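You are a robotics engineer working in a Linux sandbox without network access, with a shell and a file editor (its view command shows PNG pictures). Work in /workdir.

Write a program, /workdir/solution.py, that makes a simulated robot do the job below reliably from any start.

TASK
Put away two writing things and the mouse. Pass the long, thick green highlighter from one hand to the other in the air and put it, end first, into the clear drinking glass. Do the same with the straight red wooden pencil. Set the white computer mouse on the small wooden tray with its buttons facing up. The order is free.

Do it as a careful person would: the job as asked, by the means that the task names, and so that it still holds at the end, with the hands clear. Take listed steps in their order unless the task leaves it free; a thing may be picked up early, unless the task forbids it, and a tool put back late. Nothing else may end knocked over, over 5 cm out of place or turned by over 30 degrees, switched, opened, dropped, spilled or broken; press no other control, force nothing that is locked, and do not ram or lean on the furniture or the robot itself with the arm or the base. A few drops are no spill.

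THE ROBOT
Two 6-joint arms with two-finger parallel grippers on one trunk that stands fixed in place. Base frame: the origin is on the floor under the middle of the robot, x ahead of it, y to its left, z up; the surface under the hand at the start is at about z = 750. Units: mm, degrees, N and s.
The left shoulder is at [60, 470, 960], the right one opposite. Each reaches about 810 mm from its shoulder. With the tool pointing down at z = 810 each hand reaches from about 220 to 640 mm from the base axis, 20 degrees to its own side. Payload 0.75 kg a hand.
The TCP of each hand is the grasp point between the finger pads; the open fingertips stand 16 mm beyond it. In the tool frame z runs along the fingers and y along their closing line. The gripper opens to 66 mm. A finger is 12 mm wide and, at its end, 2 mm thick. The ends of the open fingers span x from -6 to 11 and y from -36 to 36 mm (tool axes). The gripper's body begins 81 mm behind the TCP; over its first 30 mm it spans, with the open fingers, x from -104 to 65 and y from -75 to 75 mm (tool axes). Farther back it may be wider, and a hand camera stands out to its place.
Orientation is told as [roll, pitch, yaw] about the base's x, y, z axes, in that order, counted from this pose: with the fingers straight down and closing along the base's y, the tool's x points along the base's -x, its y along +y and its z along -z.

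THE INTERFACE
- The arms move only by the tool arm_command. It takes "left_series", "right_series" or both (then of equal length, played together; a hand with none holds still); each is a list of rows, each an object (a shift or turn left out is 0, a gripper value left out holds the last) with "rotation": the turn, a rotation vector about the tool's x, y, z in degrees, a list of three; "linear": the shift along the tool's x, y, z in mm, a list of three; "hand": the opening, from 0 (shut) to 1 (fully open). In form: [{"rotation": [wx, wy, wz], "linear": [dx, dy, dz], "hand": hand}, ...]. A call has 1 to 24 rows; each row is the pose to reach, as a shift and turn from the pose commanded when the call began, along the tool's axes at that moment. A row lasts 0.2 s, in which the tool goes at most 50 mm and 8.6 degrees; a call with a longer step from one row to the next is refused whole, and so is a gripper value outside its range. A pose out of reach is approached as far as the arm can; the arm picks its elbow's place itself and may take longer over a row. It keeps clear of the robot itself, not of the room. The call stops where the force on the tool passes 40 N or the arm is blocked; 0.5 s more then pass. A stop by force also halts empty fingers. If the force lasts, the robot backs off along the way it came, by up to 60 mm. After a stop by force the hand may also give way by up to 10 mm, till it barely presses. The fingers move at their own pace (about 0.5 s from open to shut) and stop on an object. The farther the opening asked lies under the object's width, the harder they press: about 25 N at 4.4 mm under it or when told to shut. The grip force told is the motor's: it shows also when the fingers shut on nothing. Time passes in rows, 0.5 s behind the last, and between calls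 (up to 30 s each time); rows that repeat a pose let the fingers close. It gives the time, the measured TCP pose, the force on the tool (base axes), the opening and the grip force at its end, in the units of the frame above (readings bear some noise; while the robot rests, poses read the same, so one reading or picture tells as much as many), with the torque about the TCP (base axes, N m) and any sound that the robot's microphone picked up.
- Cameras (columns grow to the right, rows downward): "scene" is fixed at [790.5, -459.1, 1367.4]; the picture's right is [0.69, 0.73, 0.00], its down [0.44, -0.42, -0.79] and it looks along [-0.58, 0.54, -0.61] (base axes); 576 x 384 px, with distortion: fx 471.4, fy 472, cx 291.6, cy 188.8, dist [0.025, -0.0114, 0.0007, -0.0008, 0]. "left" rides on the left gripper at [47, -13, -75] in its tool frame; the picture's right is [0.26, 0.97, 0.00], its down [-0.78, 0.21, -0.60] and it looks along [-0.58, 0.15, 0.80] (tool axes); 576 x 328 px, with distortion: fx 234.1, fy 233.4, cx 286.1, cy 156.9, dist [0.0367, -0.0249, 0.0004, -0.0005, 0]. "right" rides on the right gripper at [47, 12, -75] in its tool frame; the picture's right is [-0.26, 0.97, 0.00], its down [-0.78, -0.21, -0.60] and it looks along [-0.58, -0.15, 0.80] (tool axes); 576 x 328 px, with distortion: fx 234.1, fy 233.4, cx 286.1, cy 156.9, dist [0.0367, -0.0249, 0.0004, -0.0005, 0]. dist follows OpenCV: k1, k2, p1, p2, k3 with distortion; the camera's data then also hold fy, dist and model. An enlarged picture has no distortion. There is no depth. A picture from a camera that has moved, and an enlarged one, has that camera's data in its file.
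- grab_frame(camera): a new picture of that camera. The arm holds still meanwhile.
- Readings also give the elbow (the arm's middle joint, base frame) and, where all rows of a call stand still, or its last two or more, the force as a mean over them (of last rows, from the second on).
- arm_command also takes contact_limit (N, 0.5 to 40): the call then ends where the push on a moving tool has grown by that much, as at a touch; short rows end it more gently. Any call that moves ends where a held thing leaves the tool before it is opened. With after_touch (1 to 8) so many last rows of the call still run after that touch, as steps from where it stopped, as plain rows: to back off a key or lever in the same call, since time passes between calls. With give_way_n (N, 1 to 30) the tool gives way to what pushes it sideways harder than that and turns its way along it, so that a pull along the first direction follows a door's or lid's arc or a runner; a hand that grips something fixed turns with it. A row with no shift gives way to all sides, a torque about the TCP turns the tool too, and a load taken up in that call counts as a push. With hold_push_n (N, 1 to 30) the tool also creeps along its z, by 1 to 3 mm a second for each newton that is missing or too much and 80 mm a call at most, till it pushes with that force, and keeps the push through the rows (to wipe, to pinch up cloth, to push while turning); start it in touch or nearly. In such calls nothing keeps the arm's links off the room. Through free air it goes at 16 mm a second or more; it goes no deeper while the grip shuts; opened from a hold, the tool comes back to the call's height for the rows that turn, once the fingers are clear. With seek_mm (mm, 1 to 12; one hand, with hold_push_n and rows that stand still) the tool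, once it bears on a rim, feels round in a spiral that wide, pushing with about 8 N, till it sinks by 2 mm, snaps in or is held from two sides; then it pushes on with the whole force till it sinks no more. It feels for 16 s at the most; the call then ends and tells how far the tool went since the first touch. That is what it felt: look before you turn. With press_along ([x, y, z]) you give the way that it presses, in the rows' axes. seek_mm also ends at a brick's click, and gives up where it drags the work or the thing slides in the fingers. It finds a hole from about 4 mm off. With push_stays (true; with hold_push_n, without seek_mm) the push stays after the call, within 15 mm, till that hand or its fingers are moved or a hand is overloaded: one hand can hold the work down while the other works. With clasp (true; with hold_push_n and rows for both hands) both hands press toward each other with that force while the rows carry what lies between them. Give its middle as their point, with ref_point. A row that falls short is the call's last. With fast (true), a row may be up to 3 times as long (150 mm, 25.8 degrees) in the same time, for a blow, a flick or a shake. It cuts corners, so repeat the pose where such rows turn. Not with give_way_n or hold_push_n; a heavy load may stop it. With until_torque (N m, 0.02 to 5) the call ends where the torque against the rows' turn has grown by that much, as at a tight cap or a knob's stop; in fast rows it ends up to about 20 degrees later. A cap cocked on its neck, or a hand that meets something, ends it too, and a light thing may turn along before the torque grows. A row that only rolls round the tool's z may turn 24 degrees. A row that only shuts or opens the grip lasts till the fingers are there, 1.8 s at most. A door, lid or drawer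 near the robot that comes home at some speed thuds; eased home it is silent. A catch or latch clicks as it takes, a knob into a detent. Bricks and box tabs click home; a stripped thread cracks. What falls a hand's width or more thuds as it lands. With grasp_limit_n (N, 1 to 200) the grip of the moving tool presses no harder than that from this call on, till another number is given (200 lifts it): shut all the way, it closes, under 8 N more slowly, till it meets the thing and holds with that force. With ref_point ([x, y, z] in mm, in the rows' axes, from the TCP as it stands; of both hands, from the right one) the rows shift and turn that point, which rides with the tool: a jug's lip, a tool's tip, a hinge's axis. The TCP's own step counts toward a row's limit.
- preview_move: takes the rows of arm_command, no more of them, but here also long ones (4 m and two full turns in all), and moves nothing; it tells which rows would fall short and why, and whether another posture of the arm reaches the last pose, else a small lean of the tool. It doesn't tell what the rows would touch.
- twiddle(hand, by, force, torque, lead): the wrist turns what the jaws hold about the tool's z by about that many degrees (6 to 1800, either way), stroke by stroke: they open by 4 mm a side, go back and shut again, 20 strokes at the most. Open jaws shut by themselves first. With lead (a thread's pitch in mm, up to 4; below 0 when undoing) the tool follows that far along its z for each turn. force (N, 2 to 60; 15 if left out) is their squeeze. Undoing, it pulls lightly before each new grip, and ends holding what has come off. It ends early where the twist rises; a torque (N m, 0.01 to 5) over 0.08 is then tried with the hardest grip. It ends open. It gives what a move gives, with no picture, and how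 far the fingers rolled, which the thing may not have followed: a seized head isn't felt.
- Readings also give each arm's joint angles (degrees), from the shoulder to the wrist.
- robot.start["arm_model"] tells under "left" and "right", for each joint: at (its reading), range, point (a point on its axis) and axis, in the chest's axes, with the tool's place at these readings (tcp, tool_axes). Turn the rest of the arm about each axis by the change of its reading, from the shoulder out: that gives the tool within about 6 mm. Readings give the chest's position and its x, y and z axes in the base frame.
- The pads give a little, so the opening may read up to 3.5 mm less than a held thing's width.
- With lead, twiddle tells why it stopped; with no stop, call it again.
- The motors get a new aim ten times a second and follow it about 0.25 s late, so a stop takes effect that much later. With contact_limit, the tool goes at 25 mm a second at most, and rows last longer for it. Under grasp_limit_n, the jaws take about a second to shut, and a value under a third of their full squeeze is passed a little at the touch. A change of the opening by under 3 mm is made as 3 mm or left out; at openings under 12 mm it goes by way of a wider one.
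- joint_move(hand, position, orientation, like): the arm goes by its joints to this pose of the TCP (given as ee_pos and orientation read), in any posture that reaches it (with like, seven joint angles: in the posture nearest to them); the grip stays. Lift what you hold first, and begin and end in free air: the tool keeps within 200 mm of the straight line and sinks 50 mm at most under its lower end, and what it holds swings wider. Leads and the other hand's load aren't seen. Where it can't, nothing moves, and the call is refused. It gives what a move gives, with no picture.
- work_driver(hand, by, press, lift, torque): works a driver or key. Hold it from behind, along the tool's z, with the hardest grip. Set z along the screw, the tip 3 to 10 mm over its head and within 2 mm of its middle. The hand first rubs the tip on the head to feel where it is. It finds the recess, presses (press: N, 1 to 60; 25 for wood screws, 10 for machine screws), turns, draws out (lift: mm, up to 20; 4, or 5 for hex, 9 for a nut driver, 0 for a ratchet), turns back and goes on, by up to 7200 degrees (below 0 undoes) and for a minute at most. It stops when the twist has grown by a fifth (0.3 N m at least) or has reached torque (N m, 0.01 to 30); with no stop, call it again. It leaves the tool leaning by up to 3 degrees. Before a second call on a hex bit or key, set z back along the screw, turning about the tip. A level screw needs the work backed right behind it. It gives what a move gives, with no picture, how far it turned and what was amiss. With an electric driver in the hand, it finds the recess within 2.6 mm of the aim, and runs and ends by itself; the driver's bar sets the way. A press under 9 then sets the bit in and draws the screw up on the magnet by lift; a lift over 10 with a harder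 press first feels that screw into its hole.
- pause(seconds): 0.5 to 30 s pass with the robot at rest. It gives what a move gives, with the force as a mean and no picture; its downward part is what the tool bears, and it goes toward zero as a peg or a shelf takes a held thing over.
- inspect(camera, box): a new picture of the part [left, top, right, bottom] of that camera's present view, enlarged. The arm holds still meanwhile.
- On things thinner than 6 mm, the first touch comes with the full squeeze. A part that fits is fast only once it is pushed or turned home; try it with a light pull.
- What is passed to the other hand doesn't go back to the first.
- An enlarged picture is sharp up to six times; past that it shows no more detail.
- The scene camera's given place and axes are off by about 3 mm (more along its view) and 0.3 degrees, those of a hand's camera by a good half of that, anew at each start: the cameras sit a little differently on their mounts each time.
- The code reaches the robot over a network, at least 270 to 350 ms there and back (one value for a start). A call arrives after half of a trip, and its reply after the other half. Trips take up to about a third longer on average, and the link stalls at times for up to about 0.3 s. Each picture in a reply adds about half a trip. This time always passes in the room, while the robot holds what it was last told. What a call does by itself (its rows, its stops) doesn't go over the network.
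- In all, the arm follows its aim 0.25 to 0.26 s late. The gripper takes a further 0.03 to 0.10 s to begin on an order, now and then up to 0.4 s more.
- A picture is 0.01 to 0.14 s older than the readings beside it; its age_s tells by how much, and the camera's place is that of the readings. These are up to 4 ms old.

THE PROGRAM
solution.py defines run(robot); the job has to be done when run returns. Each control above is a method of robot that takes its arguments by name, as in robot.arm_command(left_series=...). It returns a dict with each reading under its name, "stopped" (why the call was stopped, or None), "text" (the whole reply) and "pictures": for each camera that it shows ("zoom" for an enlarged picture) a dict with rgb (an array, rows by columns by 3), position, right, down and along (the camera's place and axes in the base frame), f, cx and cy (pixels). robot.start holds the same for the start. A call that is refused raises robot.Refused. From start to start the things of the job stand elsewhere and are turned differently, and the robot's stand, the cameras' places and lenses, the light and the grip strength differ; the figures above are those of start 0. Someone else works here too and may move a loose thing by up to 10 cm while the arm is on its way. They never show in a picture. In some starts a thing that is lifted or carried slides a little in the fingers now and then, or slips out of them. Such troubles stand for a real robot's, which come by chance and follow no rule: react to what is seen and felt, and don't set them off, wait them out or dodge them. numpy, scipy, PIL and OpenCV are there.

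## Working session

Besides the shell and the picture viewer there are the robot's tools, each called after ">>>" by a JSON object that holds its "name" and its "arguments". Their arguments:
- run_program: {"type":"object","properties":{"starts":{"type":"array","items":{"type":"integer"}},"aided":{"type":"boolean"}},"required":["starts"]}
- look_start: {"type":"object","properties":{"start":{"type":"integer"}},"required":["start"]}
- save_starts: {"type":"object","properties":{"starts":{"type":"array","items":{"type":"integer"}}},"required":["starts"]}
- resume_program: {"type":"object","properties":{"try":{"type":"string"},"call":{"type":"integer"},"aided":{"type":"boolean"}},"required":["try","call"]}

Start 0 reads:
time: 0.0
left_ee_pos: [321.4, 148.9, 1027.9]
left_orientation: [0.5, 0.4, -0.1]
left_ft_force: [0.3, 0.8, -0.3]
left_torque: [-0.05, 0.01, 0.01]
left_grip_width: 66.0
left_grip_force: 0.2
left_joint angles: [50.8, 11.2, 0.0, 81.6, 0.1, 87.8, 50.7]
left_elbow: [134.2, 378.9, 1242.9]
right_ee_pos: [275.5, -91.9, 1075.7]
right_orientation: [-0.7, 0.4, 0.0]
right_ft_force: [0.2, -0.2, 0.1]
right_torque: [-0.06, 0.03, 0.03]
right_grip_width: 66.0
right_grip_force: 0.0
right_joint angles: [60.3, 16.3, 0.0, 65.2, 0.0, 99.3, 60.2]
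right_elbow: [130.0, -347.1, 1231.0]
chest position: [0.0, 0.0, 959.9]
chest axes: [[1.0, -0.0002, 0.0], [0.0002, 1.0, 0.0], [0.0, 0.0, 1.0]]
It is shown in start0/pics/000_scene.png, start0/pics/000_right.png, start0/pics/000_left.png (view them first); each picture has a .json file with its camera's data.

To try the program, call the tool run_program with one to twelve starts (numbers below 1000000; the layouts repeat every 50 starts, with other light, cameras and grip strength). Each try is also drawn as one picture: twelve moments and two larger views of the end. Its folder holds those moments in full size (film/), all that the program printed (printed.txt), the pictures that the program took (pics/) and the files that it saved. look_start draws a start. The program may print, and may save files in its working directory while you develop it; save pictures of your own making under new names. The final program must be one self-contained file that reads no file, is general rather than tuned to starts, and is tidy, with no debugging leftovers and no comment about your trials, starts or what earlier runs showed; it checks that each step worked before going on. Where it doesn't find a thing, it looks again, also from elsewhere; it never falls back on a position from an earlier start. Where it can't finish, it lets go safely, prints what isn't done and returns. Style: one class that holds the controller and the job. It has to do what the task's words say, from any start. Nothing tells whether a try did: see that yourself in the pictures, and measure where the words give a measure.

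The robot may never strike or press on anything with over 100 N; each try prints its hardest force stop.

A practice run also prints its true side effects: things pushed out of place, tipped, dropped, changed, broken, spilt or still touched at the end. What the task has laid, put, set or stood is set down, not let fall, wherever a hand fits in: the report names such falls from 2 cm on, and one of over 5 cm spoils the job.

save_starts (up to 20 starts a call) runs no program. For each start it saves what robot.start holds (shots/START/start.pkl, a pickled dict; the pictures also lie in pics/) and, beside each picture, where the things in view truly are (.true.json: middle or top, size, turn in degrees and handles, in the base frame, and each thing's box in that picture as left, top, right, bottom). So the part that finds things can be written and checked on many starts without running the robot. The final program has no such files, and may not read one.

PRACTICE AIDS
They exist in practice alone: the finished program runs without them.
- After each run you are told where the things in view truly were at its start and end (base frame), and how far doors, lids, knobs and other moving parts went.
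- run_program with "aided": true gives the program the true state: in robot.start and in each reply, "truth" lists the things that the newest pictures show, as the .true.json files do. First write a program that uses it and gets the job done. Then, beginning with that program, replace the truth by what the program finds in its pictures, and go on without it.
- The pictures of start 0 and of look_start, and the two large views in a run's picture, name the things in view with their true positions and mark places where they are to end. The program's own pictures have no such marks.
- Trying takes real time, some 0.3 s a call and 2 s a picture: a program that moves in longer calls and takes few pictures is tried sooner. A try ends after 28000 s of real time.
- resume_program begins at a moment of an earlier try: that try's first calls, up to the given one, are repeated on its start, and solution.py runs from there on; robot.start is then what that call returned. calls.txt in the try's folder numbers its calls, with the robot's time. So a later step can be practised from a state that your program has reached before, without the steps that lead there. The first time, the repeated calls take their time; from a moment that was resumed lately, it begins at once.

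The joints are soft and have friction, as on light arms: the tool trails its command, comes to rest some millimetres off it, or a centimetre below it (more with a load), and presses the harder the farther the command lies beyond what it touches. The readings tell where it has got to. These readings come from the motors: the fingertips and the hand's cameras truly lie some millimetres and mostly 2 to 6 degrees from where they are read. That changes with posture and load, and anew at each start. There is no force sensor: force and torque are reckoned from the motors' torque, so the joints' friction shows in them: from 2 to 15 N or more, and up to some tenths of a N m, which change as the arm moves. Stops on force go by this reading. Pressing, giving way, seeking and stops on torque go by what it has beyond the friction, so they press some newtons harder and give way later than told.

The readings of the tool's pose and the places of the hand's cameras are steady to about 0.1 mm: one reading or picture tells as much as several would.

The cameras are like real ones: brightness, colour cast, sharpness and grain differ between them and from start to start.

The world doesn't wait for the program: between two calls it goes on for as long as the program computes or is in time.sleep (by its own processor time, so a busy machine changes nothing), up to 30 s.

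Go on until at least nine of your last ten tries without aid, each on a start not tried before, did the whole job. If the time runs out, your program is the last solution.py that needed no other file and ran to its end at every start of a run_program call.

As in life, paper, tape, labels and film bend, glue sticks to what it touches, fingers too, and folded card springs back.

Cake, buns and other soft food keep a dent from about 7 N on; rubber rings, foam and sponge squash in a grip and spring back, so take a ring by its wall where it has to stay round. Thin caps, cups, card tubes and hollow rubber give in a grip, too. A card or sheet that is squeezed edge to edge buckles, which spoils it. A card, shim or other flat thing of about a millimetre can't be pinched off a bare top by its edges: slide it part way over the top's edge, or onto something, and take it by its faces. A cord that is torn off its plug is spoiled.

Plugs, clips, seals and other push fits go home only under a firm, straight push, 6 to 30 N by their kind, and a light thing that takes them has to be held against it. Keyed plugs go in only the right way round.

```bash
cd /workdir; ls -laR . | head -50; cat start0/pics/*.json; nproc; free -g; python3 -c "import cv2, scipy, numpy, sys; print(cv2.__version__, scipy.__version__, numpy.__version__, sys.version)"; pip list 2>/dev/null
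```

```text
.:
total 16
drwxr-xr-x  4 agent agent 4096 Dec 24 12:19 .
drwxr-xr-x 22 root  root  4096 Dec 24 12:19 ..
drwxr-xr-x  2 agent agent 4096 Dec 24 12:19 pics
drwxr-xr-x  3 agent agent 4096 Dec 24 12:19 start0

./pics:
total 8
drwxr-xr-x 2 agent agent 4096 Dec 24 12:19 .
drwxr-xr-x 4 agent agent 4096 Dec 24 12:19 ..

./start0:
total 12
drwxr-xr-x 3 agent agent 4096 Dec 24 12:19 .
drwxr-xr-x 4 agent agent 4096 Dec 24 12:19 ..
drwxr-xr-x 2 agent agent 4096 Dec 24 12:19 pics

./start0/pics:
total 916
drwxr-xr-x 2 agent agent   4096 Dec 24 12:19 .
drwxr-xr-x 3 agent agent   4096 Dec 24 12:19 ..
-rw-r--r-- 1 agent agent    274 Jan  1  1970 000_left.json
-rw-r--r-- 1 agent agent 313414 Jan  1  1970 000_left.png
-rw-r--r-- 1 agent agent    277 Jan  1  1970 000_right.json
-rw-r--r-- 1 agent agent 282865 Jan  1  1970 000_right.png
-rw-r--r-- 1 agent agent    274 Jan  1  1970 000_scene.json
-rw-r--r-- 1 agent agent 315334 Jan  1  1970 000_scene.png
{"position": [274.7, 136.4, 1104.3], "right": [-0.2549, 0.9669, 0.0092], "down": [0.7806, 0.2001, 0.592], "along": [0.5707, 0.1581, -0.8058], "f": 234.1, "cx": 286.1, "cy": 156.9, "fy": 233.4, "dist": [0.0367, -0.0249, 0.0004, -0.0005, 0], "model": "radial", "age_s": 0.098}{"position": [228.9, -78.7, 1151.4], "right": [0.2556, 0.9667, -0.0139], "down": [0.7802, -0.1976, 0.5935], "along": [0.5709, -0.1626, -0.8048], "f": 234.1, "cx": 286.1, "cy": 156.9, "fy": 233.4, "dist": [0.0367, -0.0249, 0.0004, -0.0005, 0], "model": "radial", "age_s": 0.086}{"position": [790.5, -459.1, 1367.4], "right": [0.6871, 0.7266, 0.0], "down": [0.4427, -0.4187, -0.7929], "along": [-0.5761, 0.5448, -0.6093], "f": 471.4, "cx": 291.6, "cy": 188.8, "fy": 472.0, "dist": [0.025, -0.0114, 0.0007, -0.0008, 0], "model": "radial", "age_s": 0.115}2
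               total        used        free      shared  buff/cache   available
Mem:               3           0           3           0           0           3
Swap:              0           0           0
4.12.0 1.16.1 2.3.5 3.13.15 (main, Aug  5 2026, 12:25:43) [GCC 15.3.0]
```

View /workdir/start0/pics/000_scene.png

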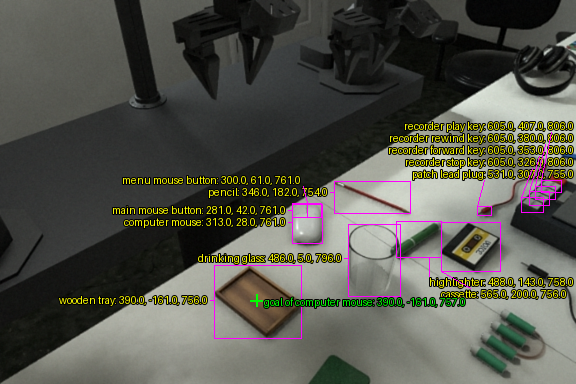

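View /workdir/start0/pics/000_right.png

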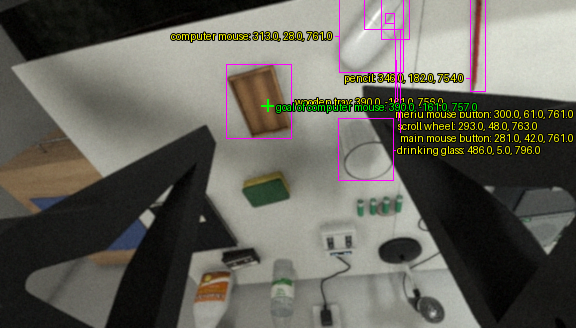

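View /workdir/start0/pics/000_left.png

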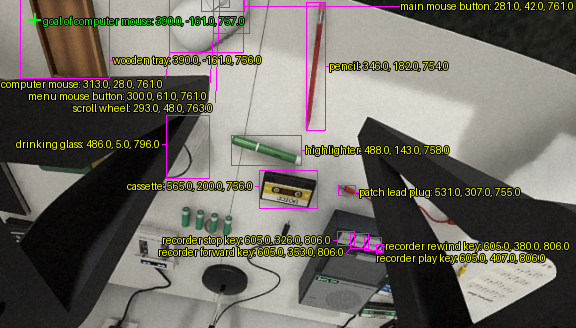

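>>> {"name": "save_starts", "arguments": {"starts": [0,1,2,3,4,5,6,7,8,9,10,11,12,13,14,15,16,17,18,19]}}

```text
shots/0: start.pkl, pics/000_scene.true.json, pics/000_right.true.json, pics/000_left.true.json
shots/1: start.pkl, pics/000_scene.true.json, pics/000_right.true.json, pics/000_left.true.json
shots/2: start.pkl, pics/000_scene.true.json, pics/000_right.true.json, pics/000_left.true.json
shots/3: start.pkl, pics/000_scene.true.json, pics/000_right.true.json, pics/000_left.true.json
shots/4: start.pkl, pics/000_scene.true.json, pics/000_right.true.json, pics/000_left.true.json
shots/5: start.pkl, pics/000_scene.true.json, pics/000_right.true.json, pics/000_left.true.json
shots/6: start.pkl, pics/000_scene.true.json, pics/000_right.true.json, pics/000_left.true.json
shots/7: start.pkl, pics/000_scene.true.json, pics/000_right.true.json, pics/000_left.true.json
shots/8: start.pkl, pics/000_scene.true.json, pics/000_right.true.json, pics/000_left.true.json
shots/9: start.pkl, pics/000_scene.true.json, pics/000_right.true.json, pics/000_left.true.json
shots/10: start.pkl, pics/000_scene.true.json, pics/000_right.true.json, pics/000_left.true.json
shots/11: start.pkl, pics/000_scene.true.json, pics/000_right.true.json, pics/000_left.true.json
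shots/12: start.pkl, pics/000_scene.true.json, pics/000_right.true.json, pics/000_left.true.json
shots/13: start.pkl, pics/000_scene.true.json, pics/000_right.true.json, pics/000_left.true.json
shots/14: start.pkl, pics/000_scene.true.json, pics/000_right.true.json, pics/000_left.true.json
shots/15: start.pkl, pics/000_scene.true.json, pics/000_right.true.json, pics/000_left.true.json
shots/16: start.pkl, pics/000_scene.true.json, pics/000_right.true.json, pics/000_left.true.json
shots/17: start.pkl, pics/000_scene.true.json, pics/000_right.true.json, pics/000_left.true.json
shots/18: start.pkl, pics/000_scene.true.json, pics/000_right.true.json, pics/000_left.true.json
shots/19: start.pkl, pics/000_scene.true.json, pics/000_right.true.json, pics/000_left.true.json
```

```bash
cd /workdir; ls shots/0 shots/0/pics; cat shots/0/pics/000_scene.true.json; python3 -c "
import pickle
s=pickle.load(open('shots/0/start.pkl','rb'))
for k,v in s.items():
    if k=='pictures':
        for c,p in v.items(): print(c,{a:(b if a!='rgb' else b.shape) for a,b in p.items()})
    else: print(k,':',v)
"
```

```text
shots/0:
pics
start.pkl

shots/0/pics:
000_left.json
000_left.png
000_left.true.json
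000_right.json
000_right.png
000_right.true.json
000_scene.json
000_scene.png
000_scene.true.json
{"time_s": 0.0, "things": [{"name": "highlighter", "centre": [488.0, 143.0, 758.0], "size": [122.0, 17.0, 17.0], "yaw": -95.0, "tilt": 0, "foot_top_z": [750.0, 767.0], "box": [396, 221, 441, 257]}, {"name": "drinking glass", "centre": [486.0, 5.0, 796.0], "size": [80.0, 78.0, 92.0], "yaw": -67.0, "tilt": 0, "foot_top_z": [750.0, 842.0], "box": [348, 224, 400, 296]}, {"name": "pencil", "centre": [346.0, 182.0, 754.0], "size": [172.0, 8.0, 8.0], "yaw": 11.0, "tilt": 0, "foot_top_z": [750.0, 758.0], "box": [334, 181, 410, 213]}, {"name": "computer mouse", "centre": [313.0, 28.0, 761.0], "size": [58.0, 112.0, 21.0], "yaw": 44.0, "tilt": 0, "foot_top_z": [750.0, 771.0], "box": [292, 204, 322, 243]}, {"name": "wooden tray", "centre": [390.0, -161.0, 756.0], "size": [120.0, 80.0, 12.0], "yaw": 4.0, "tilt": 0, "foot_top_z": [750.0, 762.0], "box": [214, 265, 301, 338]}, {"name": "menu mouse button", "centre": [300.0, 61.0, 761.0], "handles": [[299.0, 60.0, 768.0]], "moves": "slides", "axis": [0.0, 0.0, -1.0], "now": -0.0, "shut_open": [0.0, 1.0], "box": [307, 203, 321, 217]}, {"name": "scroll wheel", "centre": [293.0, 48.0, 763.0], "moves": "turns", "axis": [0.72, 0.7, 0.0], "pivot": [293.0, 48.0, 763.0], "now": -0.0, "shut_open": [0.0, 360.0]}, {"name": "main mouse button", "centre": [281.0, 42.0, 761.0], "handles": [[281.0, 43.0, 768.0]], "moves": "slides", "axis": [0.0, 0.0, -1.0], "now": -0.0, "shut_open": [0.0, 1.0], "box": [292, 203, 307, 217]}, {"name": "cassette", "centre": [565.0, 200.0, 756.0], "size": [100.0, 64.0, 12.0], "yaw": -87.0, "tilt": 0, "foot_top_z": [750.0, 762.0], "box": [441, 222, 500, 271]}, {"name": "patch lead plug", "centre": [531.0, 307.0, 755.0], "size":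 [10.0, 10.0, 36.0], "yaw": -11.0, "tilt": 90, "foot_top_z": [750.0, 760.0], "box": [477, 206, 491, 215]}, {"name": "recorder stop key", "centre": [605.0, 326.0, 806.0], "handles": [[605.0, 326.0, 809.0]], "moves": "slides", "axis": [0.0, 0.0, -1.0], "now": -0.0, "shut_open": [0.0, 3.0], "box": [521, 197, 543, 212]}, {"name": "recorder forward key", "centre": [605.0, 353.0, 806.0], "handles": [[605.0, 353.0, 809.0]], "moves": "slides", "axis": [0.0, 0.0, -1.0], "now": -0.0, "shut_open": [0.0, 3.0], "box": [529, 191, 549, 205]}, {"name": "recorder rewind key", "centre": [605.0, 380.0, 806.0], "handles": [[605.0, 380.0, 809.0]], "moves": "slides", "axis": [0.0, 0.0, -1.0], "now": -0.0, "shut_open": [0.0, 3.0], "box": [535, 186, 555, 199]}, {"name": "recorder play key", "centre": [605.0, 407.0, 806.0], "handles": [[605.0, 407.0, 809.0]], "moves": "slides", "axis": [0.0, 0.0, -1.0], "now": -0.0, "shut_open": [0.0, 3.0], "box": [541, 180, 561, 192]}]}stopped : None
text : time: 0.0
left_ee_pos: [321.4, 148.9, 1027.9]
left_orientation: [0.5, 0.4, -0.1]
left_ft_force: [0.3, 0.8, -0.3]
left_torque: [-0.05, 0.01, 0.01]
left_grip_width: 66.0
left_grip_force: 0.2
left_joint angles: [50.8, 11.2, 0.0, 81.6, 0.1, 87.8, 50.7]
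left_elbow: [134.2, 378.9, 1242.9]
right_ee_pos: [275.5, -91.9, 1075.7]
right_orientation: [-0.7, 0.4, 0.0]
right_ft_force: [0.2, -0.2, 0.1]
right_torque: [-0.06, 0.03, 0.03]
right_grip_width: 66.0
right_grip_force: 0.0
right_joint angles: [60.3, 16.3, 0.0, 65.2, 0.0, 99.3, 60.2]
right_elbow: [130.0, -347.1, 1231.0]
chest position: [0.0, 0.0, 959.9]
chest axes: [[1.0, -0.0002, 0.0], [0.0002, 1.0, 0.0], [0.0, 0.0, 1.0]]
time : 0.0
left_ee_pos : [321.4, 148.9, 1027.9]
left_orientation : [0.5, 0.4, -0.1]
left_ft_force : [0.3, 0.8, -0.3]
left_torque : [-0.05, 0.01, 0.01]
left_grip_width : 66.0
left_grip_force : 0.2
left_joint angles : [50.8, 11.2, 0.0, 81.6, 0.1, 87.8, 50.7]
left_elbow : [134.2, 378.9, 1242.9]
right_ee_pos : [275.5, -91.9, 1075.7]
right_orientation : [-0.7, 0.4, 0.0]
right_ft_force : [0.2, -0.2, 0.1]
right_torque : [-0.06, 0.03, 0.03]
right_grip_width : 66.0
right_grip_force : 0.0
right_joint angles : [60.3, 16.3, 0.0, 65.2, 0.0, 99.3, 60.2]
right_elbow : [130.0, -347.1, 1231.0]
chest position : [0.0, 0.0, 959.9]
chest axes : [[1.0, -0.0002, 0.0], [0.0002, 1.0, 0.0], [0.0, 0.0, 1.0]]
scene {'position': array([ 790.5, -459.1, 1367.4]), 'right': array([0.6871, 0.7266, 0.    ]), 'down': array([ 0.4427, -0.4187, -0.7929]), 'along': array([-0.5761,  0.5448, -0.6093]), 'f': 471.4, 'cx': 291.6, 'cy': 188.8, 'fy': 472.0, 'dist': array([ 0.025 , -0.0114,  0.0007, -0.0008,  0.    ]), 'model': 'radial', 'age_s': 0.115, 'rgb': (384, 576, 3)}
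right {'position': array([ 228.9,  -78.7, 1151.4]), 'right': array([ 0.2556,  0.9667, -0.0139]), 'down': array([ 0.7802, -0.1976,  0.5935]), 'along': array([ 0.5709, -0.1626, -0.8048]), 'f': 234.1, 'cx': 286.1, 'cy': 156.9, 'fy': 233.4, 'dist': array([ 0.0367, -0.0249,  0.0004, -0.0005,  0.    ]), 'model': 'radial', 'age_s': 0.086, 'rgb': (328, 576, 3)}
left {'position': array([ 274.7,  136.4, 1104.3]), 'right': array([-0.2549,  0.9669,  0.0092]), 'down': array([0.7806, 0.2001, 0.592 ]), 'along': array([ 0.5707,  0.1581, -0.8058]), 'f': 234.1, 'cx': 286.1, 'cy': 156.9, 'fy': 233.4, 'dist': array([ 0.0367, -0.0249,  0.0004, -0.0005,  0.    ]), 'model': 'radial', 'age_s': 0.098, 'rgb': (328, 576, 3)}
arm_model : {'left': {'at': [50.8, 11.24, 0.0, 81.61, 0.09, 87.82, 50.7], 'range': [[-175.0, 175.0], [-104.0, 70.0], [0.0, 0.0], [2.0, 178.0], [-175.0, 175.0], [-105.0, 126.0], [-175.0, 175.0]], 'point': [[60.0, 470.0, -48.0], [60.0, 470.0, 0.0], [60.0, 470.0, 0.0], [133.9, 379.4, 282.6], [260.1, 224.6, 272.7], [323.2, 147.2, 267.8], [322.3, 148.1, 163.0]], 'axis': [[0.0, 0.0, -1.0], [0.775, 0.632, 0.0], [0.0, 0.0, 0.0], [0.775, 0.632, 0.0], [-0.6312, 0.774, 0.0496], [0.7749, 0.6321, -0.0015], [0.0085, -0.008, 0.9999]], 'slides': [False, False, False, False, False, False, False], 'tcp': [321.6, 148.8, 68.0], 'tool_axes': [[-1.0, 0.0008, 0.0077], [0.0009, 1.0, 0.008], [-0.0077, 0.008, -0.9999]]}, 'right': {'at': [60.32, 16.28, 0.0, 65.21, 0.05, 99.32, 60.24], 'range': [[-175.0, 175.0], [-104.0, 70.0], [0.0, 0.0], [2.0, 178.0], [-175.0, 175.0], [-105.0, 126.0], [-175.0, 175.0]], 'point': [[60.0, -470.0, -48.1], [60.0, -470.0, 0.0], [60.0, -470.0, 0.0], [130.0, -347.3, 271.3], [227.9, -175.4, 300.9], [276.9, -89.5, 315.7], [276.1, -90.7, 210.9]], 'axis': [[0.0, 0.0, 1.0], [-0.8688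, 0.4952, 0.0], [0.0, 0.0, 0.0], [-0.8688, 0.4952, 0.0], [0.4897, 0.8592, 0.1479], [-0.8688, 0.4951, 0.0008], [-0.0077, -0.0119, -0.9999]], 'slides': [False, False, False, False, False, False, False], 'tcp': [275.4, -91.9, 115.9], 'tool_axes': [[-1.0, -0.0006, 0.0069], [-0.0006, 0.9999, -0.0119], [-0.0069, -0.0119, -0.9999]]}}
```

>>> {"name": "save_starts", "arguments": {"starts": [20,21,22,23,24,25,26,27,28,29]}}

```text
shots/20: start.pkl, pics/000_scene.true.json, pics/000_right.true.json, pics/000_left.true.json
shots/21: start.pkl, pics/000_scene.true.json, pics/000_right.true.json, pics/000_left.true.json
shots/22: start.pkl, pics/000_scene.true.json, pics/000_right.true.json, pics/000_left.true.json
shots/23: start.pkl, pics/000_scene.true.json, pics/000_right.true.json, pics/000_left.true.json
shots/24: start.pkl, pics/000_scene.true.json, pics/000_right.true.json, pics/000_left.true.json
shots/25: start.pkl, pics/000_scene.true.json, pics/000_right.true.json, pics/000_left.true.json
shots/26: start.pkl, pics/000_scene.true.json, pics/000_right.true.json, pics/000_left.true.json
shots/27: start.pkl, pics/000_scene.true.json, pics/000_right.true.json, pics/000_left.true.json
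shots/28: start.pkl, pics/000_scene.true.json, pics/000_right.true.json, pics/000_left.true.json
shots/29: start.pkl, pics/000_scene.true.json, pics/000_right.true.json, pics/000_left.true.json
```

```bash
cd /workdir; mkdir -p dev; cat > dev/summ.py <<'E'
import pickle, json, glob, numpy as np, cv2
ims=[]
for i in range(20):
    s=pickle.load(open(f'shots/{i}/start.pkl','rb'))
    T={}
    for c in ['scene','left','right']:
        for t in json.load(open(f'shots/{i}/pics/000_{c}.true.json'))['things']:
            T.setdefault(t['name'],t)
    print(i, 'cam',s['pictures']['scene']['position'],s['pictures']['scene']['along'],s['pictures']['scene']['f'],'L',s['left_ee_pos'],'R',s['right_ee_pos'],s['chest position'])
    for n in ['highlighter','pencil','drinking glass','computer mouse','wooden tray']:
        t=T.get(n)
        print('    ',n,t and (t['centre'],t['size'],t['yaw'],t['tilt'],t['foot_top_z']))
    print('    ',[n for n in T if n not in ['highlighter','pencil','drinking glass','computer mouse','wooden tray']])
    im=s['pictures']['scene']['rgb'][:,:,::-1].copy()
    cv2.putText(im,str(i),(5,25),0,0.8,(0,255,255),2)
    ims.append(im)
for k in range(0,20,9):
    a=ims[k:k+9]
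    while len(a)<9:a.append(a[0]*0)
    cv2.imwrite(f'dev/m{k}.png',np.vstack([np.hstack(a[j:j+3]) for j in (0,3,6)]))
E
python3 dev/summ.py
```

```text
0 cam [ 790.5 -459.1 1367.4] [-0.5761  0.5448 -0.6093] 471.4 L [321.4, 148.9, 1027.9] R [275.5, -91.9, 1075.7] [0.0, 0.0, 959.9]
     highlighter ([488.0, 143.0, 758.0], [122.0, 17.0, 17.0], -95.0, 0, [750.0, 767.0])
     pencil ([346.0, 182.0, 754.0], [172.0, 8.0, 8.0], 11.0, 0, [750.0, 758.0])
     drinking glass ([486.0, 5.0, 796.0], [80.0, 78.0, 92.0], -67.0, 0, [750.0, 842.0])
     computer mouse ([313.0, 28.0, 761.0], [58.0, 112.0, 21.0], 44.0, 0, [750.0, 771.0])
     wooden tray ([390.0, -161.0, 756.0], [120.0, 80.0, 12.0], 4.0, 0, [750.0, 762.0])
     ['menu mouse button', 'scroll wheel', 'main mouse button', 'cassette', 'patch lead plug', 'recorder stop key', 'recorder forward key', 'recorder rewind key', 'recorder play key']
1 cam [ 958.6 -611.9 1705.6] [-0.5539  0.4706 -0.6868] 518.2 L [308.2, 174.3, 1075.5] R [334.5, -116.7, 1027.6] [-0.1, -0.0, 960.0]
     highlighter ([346.0, 266.0, 758.0], [122.0, 17.0, 17.0], 4.0, 0, [750.0, 767.0])
     pencil ([377.0, 142.0, 754.0], [172.0, 8.0, 8.0], -174.0, 0, [750.0, 758.0])
     drinking glass ([393.0, -76.0, 796.0], [80.0, 78.0, 92.0], 66.0, 0, [750.0, 842.0])
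     computer mouse ([386.0, 39.0, 761.0], [58.0, 112.0, 21.0], -112.0, 0, [750.0, 771.0])
     wooden tray ([368.0, -214.0, 756.0], [120.0, 80.0, 12.0], 155.0, 0, [750.0, 762.0])
     ['menu mouse button', 'main mouse button', 'sponge', 'cassette', 'patch lead plug', 'recorder stop key', 'recorder forward key']
2 cam [-231.5  520.9 1356. ] [ 0.6263 -0.6099 -0.4855] 470.5 L [314.0, 163.7, 1064.7] R [349.8, -56.2, 1026.3] [0.1, -0.0, 960.1]
     highlighter ([402.0, 285.0, 758.0], [122.0, 17.0, 17.0], 62.0, 0, [750.0, 767.0])
     pencil ([331.0, 182.0, 754.0], [172.0, 8.0, 8.0], -4.0, 0, [750.0, 758.0])
     drinking glass ([498.0, -43.0, 796.0], [80.0, 78.0, 92.0], 159.0, 0, [750.0, 842.0])
     computer mouse ([455.0, 87.0, 761.0], [58.0, 112.0, 21.0], 85.0, 0, [750.0, 771.0])
     wooden tray ([341.0, -195.0, 756.0], [120.0, 80.0, 12.0], -131.0, 0, [750.0, 762.0])
     ['main mouse button', 'scroll wheel', 'menu mouse button', 'sponge', 'cassette', 'patch lead plug', 'recorder stop key', 'recorder forward key', 'rechargeable battery', 'recorder rewind key']
3 cam [ 744.9  306.3 1580.9] [-0.4219 -0.3728 -0.8265] 474.5 L [339.2, 101.8, 1027.7] R [316.3, -158.3, 1028.5] [0.1, -0.0, 960.0]
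     highlighter ([529.0, 159.0, 758.0], [122.0, 17.0, 17.0], -67.0, 0, [750.0, 767.0])
     pencil ([437.0, 98.0, 754.0], [172.0, 8.0, 8.0], 114.0, 0, [750.0, 758.0])
     drinking glass ([566.0, -43.0, 796.0], [80.0, 78.0, 92.0], -140.0, 0, [750.0, 842.0])
     computer mouse ([369.0, -75.0, 761.0], [58.0, 112.0, 21.0], 12.0, 0, [750.0, 771.0])
     wooden tray ([424.0, -246.0, 756.0], [120.0, 80.0, 12.0], -162.0, 0, [750.0, 762.0])
     ['scroll wheel', 'main mouse button', 'menu mouse button', 'patch lead plug', 'cassette', 'recorder stop key', 'recorder forward key', 'recorder rewind key', 'recorder play key', 'patch lead', 'sponge']
4 cam [ 858.  -139.5 1497. ] [-0.6352  0.1792 -0.7512] 463.8 L [263.7, 120.6, 1081.1] R [326.0, -137.3, 1028.1] [-0.1, 0.0, 960.1]
     highlighter ([468.0, 123.0, 758.0], [122.0, 17.0, 17.0], 59.0, 0, [750.0, 767.0])
     pencil ([408.0, 163.0, 754.0], [172.0, 8.0, 8.0], -90.0, 0, [750.0, 758.0])
     drinking glass ([512.0, -99.0, 796.0], [80.0, 78.0, 92.0], 110.0, 0, [750.0, 842.0])
     computer mouse ([299.0, 16.0, 761.0], [58.0, 112.0, 21.0], 68.0, 0, [750.0, 771.0])
     wooden tray ([329.0, -159.0, 756.0], [120.0, 80.0, 12.0], -42.0, 0, [750.0, 762.0])
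     ['main mouse button', 'scroll wheel', 'menu mouse button', 'sponge', 'cassette', 'patch lead plug']
5 cam [ 793.7 -199.1 1657.4] [-0.521   0.1784 -0.8347] 451.7 L [315.9, 161.7, 1086.8] R [326.0, -138.1, 1028.2] [-0.1, 0.0, 959.9]
     highlighter ([448.0, 79.0, 758.0], [122.0, 17.0, 17.0], -137.0, 0, [750.0, 767.0])
     pencil ([311.0, 240.0, 754.0], [172.0, 8.0, 8.0], 116.0, 0, [750.0, 758.0])
     drinking glass ([506.0, -60.0, 796.0], [80.0, 78.0, 92.0], -67.0, 0, [750.0, 842.0])
     computer mouse ([350.0, -16.0, 761.0], [58.0, 112.0, 21.0], 3.0, 0, [750.0, 771.0])
     wooden tray ([438.0, -267.0, 756.0], [120.0, 80.0, 12.0], 4.0, 0, [750.0, 762.0])
     ['scroll wheel', 'main mouse button', 'menu mouse button', 'sponge', 'patch lead plug', 'cassette', 'recorder stop key', 'recorder forward key', 'recorder rewind key', 'recorder play key']
6 cam [ 841.4  497.2 1347.1] [-0.6106 -0.5644 -0.5556] 479.8 L [300.8, 187.8, 1121.2] R [277.5, -84.8, 1076.8] [0.1, 0.1, 959.9]
     highlighter ([500.0, 137.0, 758.0], [122.0, 17.0, 17.0], -81.0, 0, [750.0, 767.0])
     pencil ([377.0, 206.0, 754.0], [172.0, 8.0, 8.0], -156.0, 0, [750.0, 758.0])
     drinking glass ([531.0, -4.0, 796.0], [80.0, 78.0, 92.0], 138.0, 0, [750.0, 842.0])
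     computer mouse ([367.0, -9.0, 761.0], [58.0, 112.0, 21.0], 89.0, 0, [750.0, 771.0])
     wooden tray ([432.0, -125.0, 756.0], [120.0, 80.0, 12.0], -176.0, 0, [750.0, 762.0])
     ['main mouse button', 'menu mouse button']
7 cam [ 828.7  859.6 1556.9] [-0.4076 -0.7101 -0.5741] 518.2 L [329.4, 129.9, 1027.8] R [274.2, -92.7, 1083.9] [-0.0, -0.0, 959.9]
     highlighter ([491.0, 195.0, 758.0], [122.0, 17.0, 17.0], 151.0, 0, [750.0, 767.0])
     pencil ([391.0, 166.0, 754.0], [172.0, 8.0, 8.0], 91.0, 0, [750.0, 758.0])
     drinking glass ([552.0, 0.0, 796.0], [80.0, 78.0, 92.0], -20.0, 0, [750.0, 842.0])
     computer mouse ([418.0, -76.0, 761.0], [58.0, 112.0, 21.0], 91.0, 0, [750.0, 771.0])
     wooden tray ([411.0, -230.0, 756.0], [120.0, 80.0, 12.0], -52.0, 0, [750.0, 762.0])
     ['menu mouse button', 'scroll wheel', 'main mouse button', 'patch lead plug', 'cassette', 'recorder stop key', 'recorder forward key', 'recorder rewind key']
8 cam [ 603.5 -382.7 1648.5] [-0.3429  0.4003 -0.8498] 471.0 L [350.7, 228.5, 1082.2] R [277.2, -85.0, 1058.8] [-0.1, 0.0, 959.8]
     highlighter ([478.0, 310.0, 758.0], [122.0, 17.0, 17.0], -71.0, 0, [750.0, 767.0])
     pencil ([356.0, 202.0, 754.0], [172.0, 8.0, 8.0], 129.0, 0, [750.0, 758.0])
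     drinking glass ([493.0, -2.0, 796.0], [80.0, 78.0, 92.0], -71.0, 0, [750.0, 842.0])
     computer mouse ([372.0, -62.0, 761.0], [58.0, 112.0, 21.0], -167.0, 0, [750.0, 771.0])
     wooden tray ([301.0, -220.0, 756.0], [120.0, 80.0, 12.0], -34.0, 0, [750.0, 762.0])
     ['menu mouse button', 'main mouse button', 'patch lead plug', 'recorder stop key', 'cassette', 'recorder forward key', 'recorder rewind key', 'recorder play key', 'recorder record key', 'patch lead', 'sponge']
9 cam [ 734.6 -717.6 1867.8] [-0.2936  0.5065 -0.8107] 518.2 L [337.9, 105.0, 1027.7] R [261.3, -126.0, 1105.5] [0.0, 0.2, 959.9]
     highlighter ([524.0, 177.0, 758.0], [122.0, 17.0, 17.0], 84.0, 0, [750.0, 767.0])
     pencil ([441.0, 143.0, 754.0], [172.0, 8.0, 8.0], 111.0, 0, [750.0, 758.0])
     drinking glass ([535.0, -292.0, 796.0], [80.0, 78.0, 92.0], 106.0, 0, [750.0, 842.0])
     computer mouse ([512.0, -103.0, 761.0], [58.0, 112.0, 21.0], 121.0, 0, [750.0, 771.0])
     wooden tray ([396.0, -250.0, 756.0], [120.0, 80.0, 12.0], 56.0, 0, [750.0, 762.0])
     ['menu mouse button', 'patch lead plug', 'cassette', 'main mouse button', 'recorder stop key', 'recorder forward key', 'recorder rewind key', 'recorder play key', 'patch lead', 'recorder record key']
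10 cam [ 942.8  -69.6 1550.8] [-0.6439  0.0916 -0.7596] 501.8 L [328.5, 133.2, 1027.3] R [329.3, -130.5, 1059.5] [-0.2, -0.1, 960.2]
     highlighter ([520.0, 218.0, 758.0], [122.0, 17.0, 17.0], 113.0, 0, [750.0, 767.0])
     pencil ([355.0, 112.0, 754.0], [172.0, 8.0, 8.0], -149.0, 9, [749.0, 758.0])
     drinking glass ([569.0, -147.0, 796.0], [80.0, 78.0, 92.0], 179.0, 0, [750.0, 842.0])
     computer mouse ([441.0, -30.0, 761.0], [58.0, 112.0, 21.0], -72.0, 0, [750.0, 771.0])
     wooden tray ([456.0, -230.0, 756.0], [120.0, 80.0, 12.0], -79.0, 0, [750.0, 762.0])
     ['main mouse button', 'menu mouse button', 'patch lead plug', 'cassette', 'recorder stop key', 'recorder forward key', 'recorder rewind key', 'patch lead', 'recorder play key', 'recorder record key']
11 cam [ 683.3 -361.5 1618.8] [-0.4033  0.3684 -0.8376] 400.3 L [325.1, 141.1, 1027.4] R [271.8, -100.8, 1089.2] [0.2, 0.1, 960.0]
     highlighter ([443.0, 318.0, 758.0], [122.0, 17.0, 17.0], -131.0, 0, [750.0, 767.0])
     pencil ([291.0, 179.0, 754.0], [172.0, 8.0, 8.0], 101.0, 0, [750.0, 758.0])
     drinking glass ([486.0, -229.0, 796.0], [80.0, 78.0, 92.0], -177.0, 0, [750.0, 842.0])
     computer mouse ([371.0, 1.0, 761.0], [58.0, 112.0, 21.0], -20.0, 0, [750.0, 771.0])
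     wooden tray ([324.0, -243.0, 756.0], [120.0, 80.0, 12.0], -37.0, 0, [750.0, 762.0])
     ['main mouse button', 'scroll wheel', 'menu mouse button', 'cassette', 'patch lead plug', 'recorder stop key', 'recorder forward key', 'recorder rewind key', 'recorder play key', 'patch lead', 'recorder record key']
12 cam [ 757.   424.3 1528.7] [-0.4937 -0.4556 -0.7407] 444.7 L [317.9, 156.5, 1028.2] R [310.5, -170.2, 1063.5] [0.1, -0.1, 959.9]
     highlighter ([430.0, 281.0, 758.0], [122.0, 17.0, 17.0], -139.0, 0, [750.0, 767.0])
     pencil ([344.0, 122.0, 754.0], [172.0, 8.0, 8.0], -88.0, 0, [750.0, 758.0])
     drinking glass ([480.0, -209.0, 796.0], [80.0, 78.0, 92.0], -68.0, 0, [750.0, 842.0])
     computer mouse ([371.0, -37.0, 761.0], [58.0, 112.0, 21.0], 134.0, 0, [750.0, 771.0])
     wooden tray ([328.0, -231.0, 756.0], [120.0, 80.0, 12.0], -113.0, 0, [750.0, 762.0])
     ['main mouse button', 'scroll wheel', 'menu mouse button', 'patch lead plug', 'cassette', 'recorder stop key', 'recorder forward key', 'sponge', 'recorder rewind key', 'recorder play key', 'patch lead']
13 cam [ 956.2  -67.5 1474.9] [-0.7107  0.204  -0.6732] 518.2 L [413.7, 352.1, 1064.8] R [351.9, -38.9, 1026.3] [0.1, -0.0, 959.9]
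     highlighter ([472.0, 371.0, 758.0], [122.0, 17.0, 17.0], 120.0, 0, [750.0, 767.0])
     pencil ([340.0, 243.0, 754.0], [172.0, 8.0, 8.0], 170.0, 0, [750.0, 758.0])
     drinking glass ([483.0, -3.0, 796.0], [80.0, 78.0, 92.0], 147.0, 0, [750.0, 842.0])
     computer mouse ([343.0, 113.0, 761.0], [58.0, 112.0, 21.0], -127.0, 0, [750.0, 771.0])
     wooden tray ([339.0, -128.0, 756.0], [120.0, 80.0, 12.0], 42.0, 0, [750.0, 762.0])
     ['menu mouse button', 'scroll wheel', 'main mouse button', 'recorder forward key', 'recorder rewind key', 'recorder stop key', 'recorder play key', 'recorder record key', 'patch lead plug', 'patch lead', 'recorder lid']
14 cam [ 773.2 -478.1 1394.2] [-0.5256  0.5631 -0.6377] 467.1 L [368.8, 197.0, 1027.6] R [343.7, -85.9, 1026.7] [0.0, -0.1, 959.9]
     highlighter ([454.0, 330.0, 758.0], [122.0, 17.0, 17.0], 143.0, 0, [750.0, 767.0])
     pencil ([376.0, 192.0, 754.0], [172.0, 8.0, 8.0], 176.0, 0, [750.0, 758.0])
     drinking glass ([489.0, -177.0, 796.0], [80.0, 78.0, 92.0], -8.0, 0, [750.0, 842.0])
     computer mouse ([428.0, 68.0, 761.0], [58.0, 112.0, 21.0], 132.0, 0, [750.0, 771.0])
     wooden tray ([350.0, -148.0, 756.0], [120.0, 80.0, 12.0], -32.0, 0, [750.0, 762.0])
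     ['main mouse button', 'scroll wheel', 'menu mouse button', 'cassette', 'patch lead plug', 'recorder stop key', 'recorder forward key', 'recorder rewind key', 'sponge', 'recorder play key', 'patch lead']
15 cam [ 831.1 -344.1 1569.6] [-0.5367  0.3374 -0.7734] 455.2 L [372.7, 189.8, 1027.4] R [319.5, -153.3, 1049.4] [0.0, 0.1, 959.9]
     highlighter ([453.0, 250.0, 758.0], [122.0, 17.0, 17.0], -4.0, 0, [750.0, 767.0])
     pencil ([320.0, 114.0, 754.0], [172.0, 8.0, 8.0], -115.0, 0, [750.0, 758.0])
     drinking glass ([493.0, -58.0, 796.0], [80.0, 78.0, 92.0], -58.0, 0, [750.0, 842.0])
     computer mouse ([310.0, -48.0, 761.0], [58.0, 112.0, 21.0], 115.0, 0, [750.0, 771.0])
     wooden tray ([400.0, -291.0, 756.0], [120.0, 80.0, 12.0], -74.0, 0, [750.0, 762.0])
     ['main mouse button', 'menu mouse button', 'patch lead plug', 'recorder stop key', 'recorder forward key', 'recorder rewind key', 'recorder play key', 'cassette', 'recorder record key', 'patch lead', 'recorder lid']
16 cam [ 914.5 -256.6 1417.9] [-0.7337  0.2497 -0.6319] 489.1 L [342.9, 89.5, 1026.7] R [308.6, -173.3, 1114.0] [-0.0, -0.1, 959.9]
     highlighter ([457.0, 36.0, 758.0], [122.0, 17.0, 17.0], -149.0, 0, [750.0, 767.0])
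     pencil ([295.0, 133.0, 754.0], [172.0, 8.0, 8.0], 91.0, 0, [750.0, 758.0])
     drinking glass ([460.0, -91.0, 796.0], [80.0, 78.0, 92.0], 88.0, 0, [750.0, 842.0])
     computer mouse ([282.0, -77.0, 761.0], [58.0, 112.0, 21.0], -162.0, 0, [750.0, 771.0])
     wooden tray ([390.0, -228.0, 756.0], [120.0, 80.0, 12.0], 80.0, 0, [750.0, 762.0])
     ['main mouse button', 'menu mouse button', 'cassette', 'patch lead plug', 'recorder stop key', 'recorder forward key', 'recorder rewind key', 'recorder play key', 'patch lead', 'recorder record key', 'microphone plug']
17 cam [ 855.   766.4 1754.9] [-0.4454 -0.5717 -0.6891] 518.2 L [347.9, 232.7, 1073.6] R [285.5, -49.0, 1062.3] [0.1, 0.1, 960.0]
     highlighter ([402.0, 310.0, 758.0], [122.0, 17.0, 17.0], -97.0, 0, [750.0, 767.0])
     pencil ([285.0, 257.0, 754.0], [172.0, 8.0, 8.0], -84.0, 0, [750.0, 758.0])
     drinking glass ([475.0, -184.0, 796.0], [80.0, 78.0, 92.0], -175.0, 0, [750.0, 842.0])
     computer mouse ([452.0, 49.0, 761.0], [58.0, 112.0, 21.0], 101.0, 0, [750.0, 771.0])
     wooden tray ([346.0, -72.0, 756.0], [120.0, 80.0, 12.0], -175.0, 0, [750.0, 762.0])
     ['main mouse button', 'menu mouse button', 'patch lead plug', 'recorder stop key', 'cassette', 'recorder forward key', 'recorder rewind key', 'recorder play key', 'recorder record key', 'patch lead', 'recorder lid']
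18 cam [ 791.4  450.5 1463.8] [-0.5591 -0.4854 -0.6722] 406.9 L [335.5, 114.0, 1027.2] R [308.7, -174.0, 1119.9] [-0.0, 0.1, 960.0]
     highlighter ([471.0, 235.0, 758.0], [122.0, 17.0, 17.0], 74.0, 0, [750.0, 767.0])
     pencil ([309.0, 104.0, 754.0], [172.0, 8.0, 8.0], -141.0, 0, [750.0, 758.0])
     drinking glass ([413.0, -153.0, 796.0], [80.0, 78.0, 92.0], -5.0, 0, [750.0, 842.0])
     computer mouse ([314.0, -151.0, 761.0], [58.0, 112.0, 21.0], 167.0, 0, [750.0, 771.0])
     wooden tray ([360.0, -276.0, 756.0], [120.0, 80.0, 12.0], -11.0, 0, [750.0, 762.0])
     ['cassette', 'menu mouse button', 'main mouse button', 'patch lead plug', 'recorder stop key', 'recorder forward key', 'recorder rewind key', 'recorder play key', 'patch lead', 'microphone plug', 'recorder record key']
19 cam [ 868.6  436.4 1447. ] [-0.5929 -0.5045 -0.6277] 496.2 L [266.9, 114.7, 1074.7] R [328.6, -131.4, 1027.9] [-0.1, 0.0, 960.0]
     highlighter ([466.0, 146.0, 758.0], [122.0, 17.0, 17.0], -50.0, 0, [750.0, 767.0])
     pencil ([382.0, 214.0, 754.0], [172.0, 8.0, 8.0], -96.0, 0, [750.0, 758.0])
     drinking glass ([531.0, -215.0, 796.0], [80.0, 78.0, 92.0], -107.0, 0, [750.0, 842.0])
     computer mouse ([397.0, -5.0, 761.0], [58.0, 112.0, 21.0], -143.0, 0, [750.0, 771.0])
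     wooden tray ([381.0, -269.0, 756.0], [120.0, 80.0, 12.0], 148.0, 0, [750.0, 762.0])
     ['menu mouse button', 'main mouse button', 'sponge']
```

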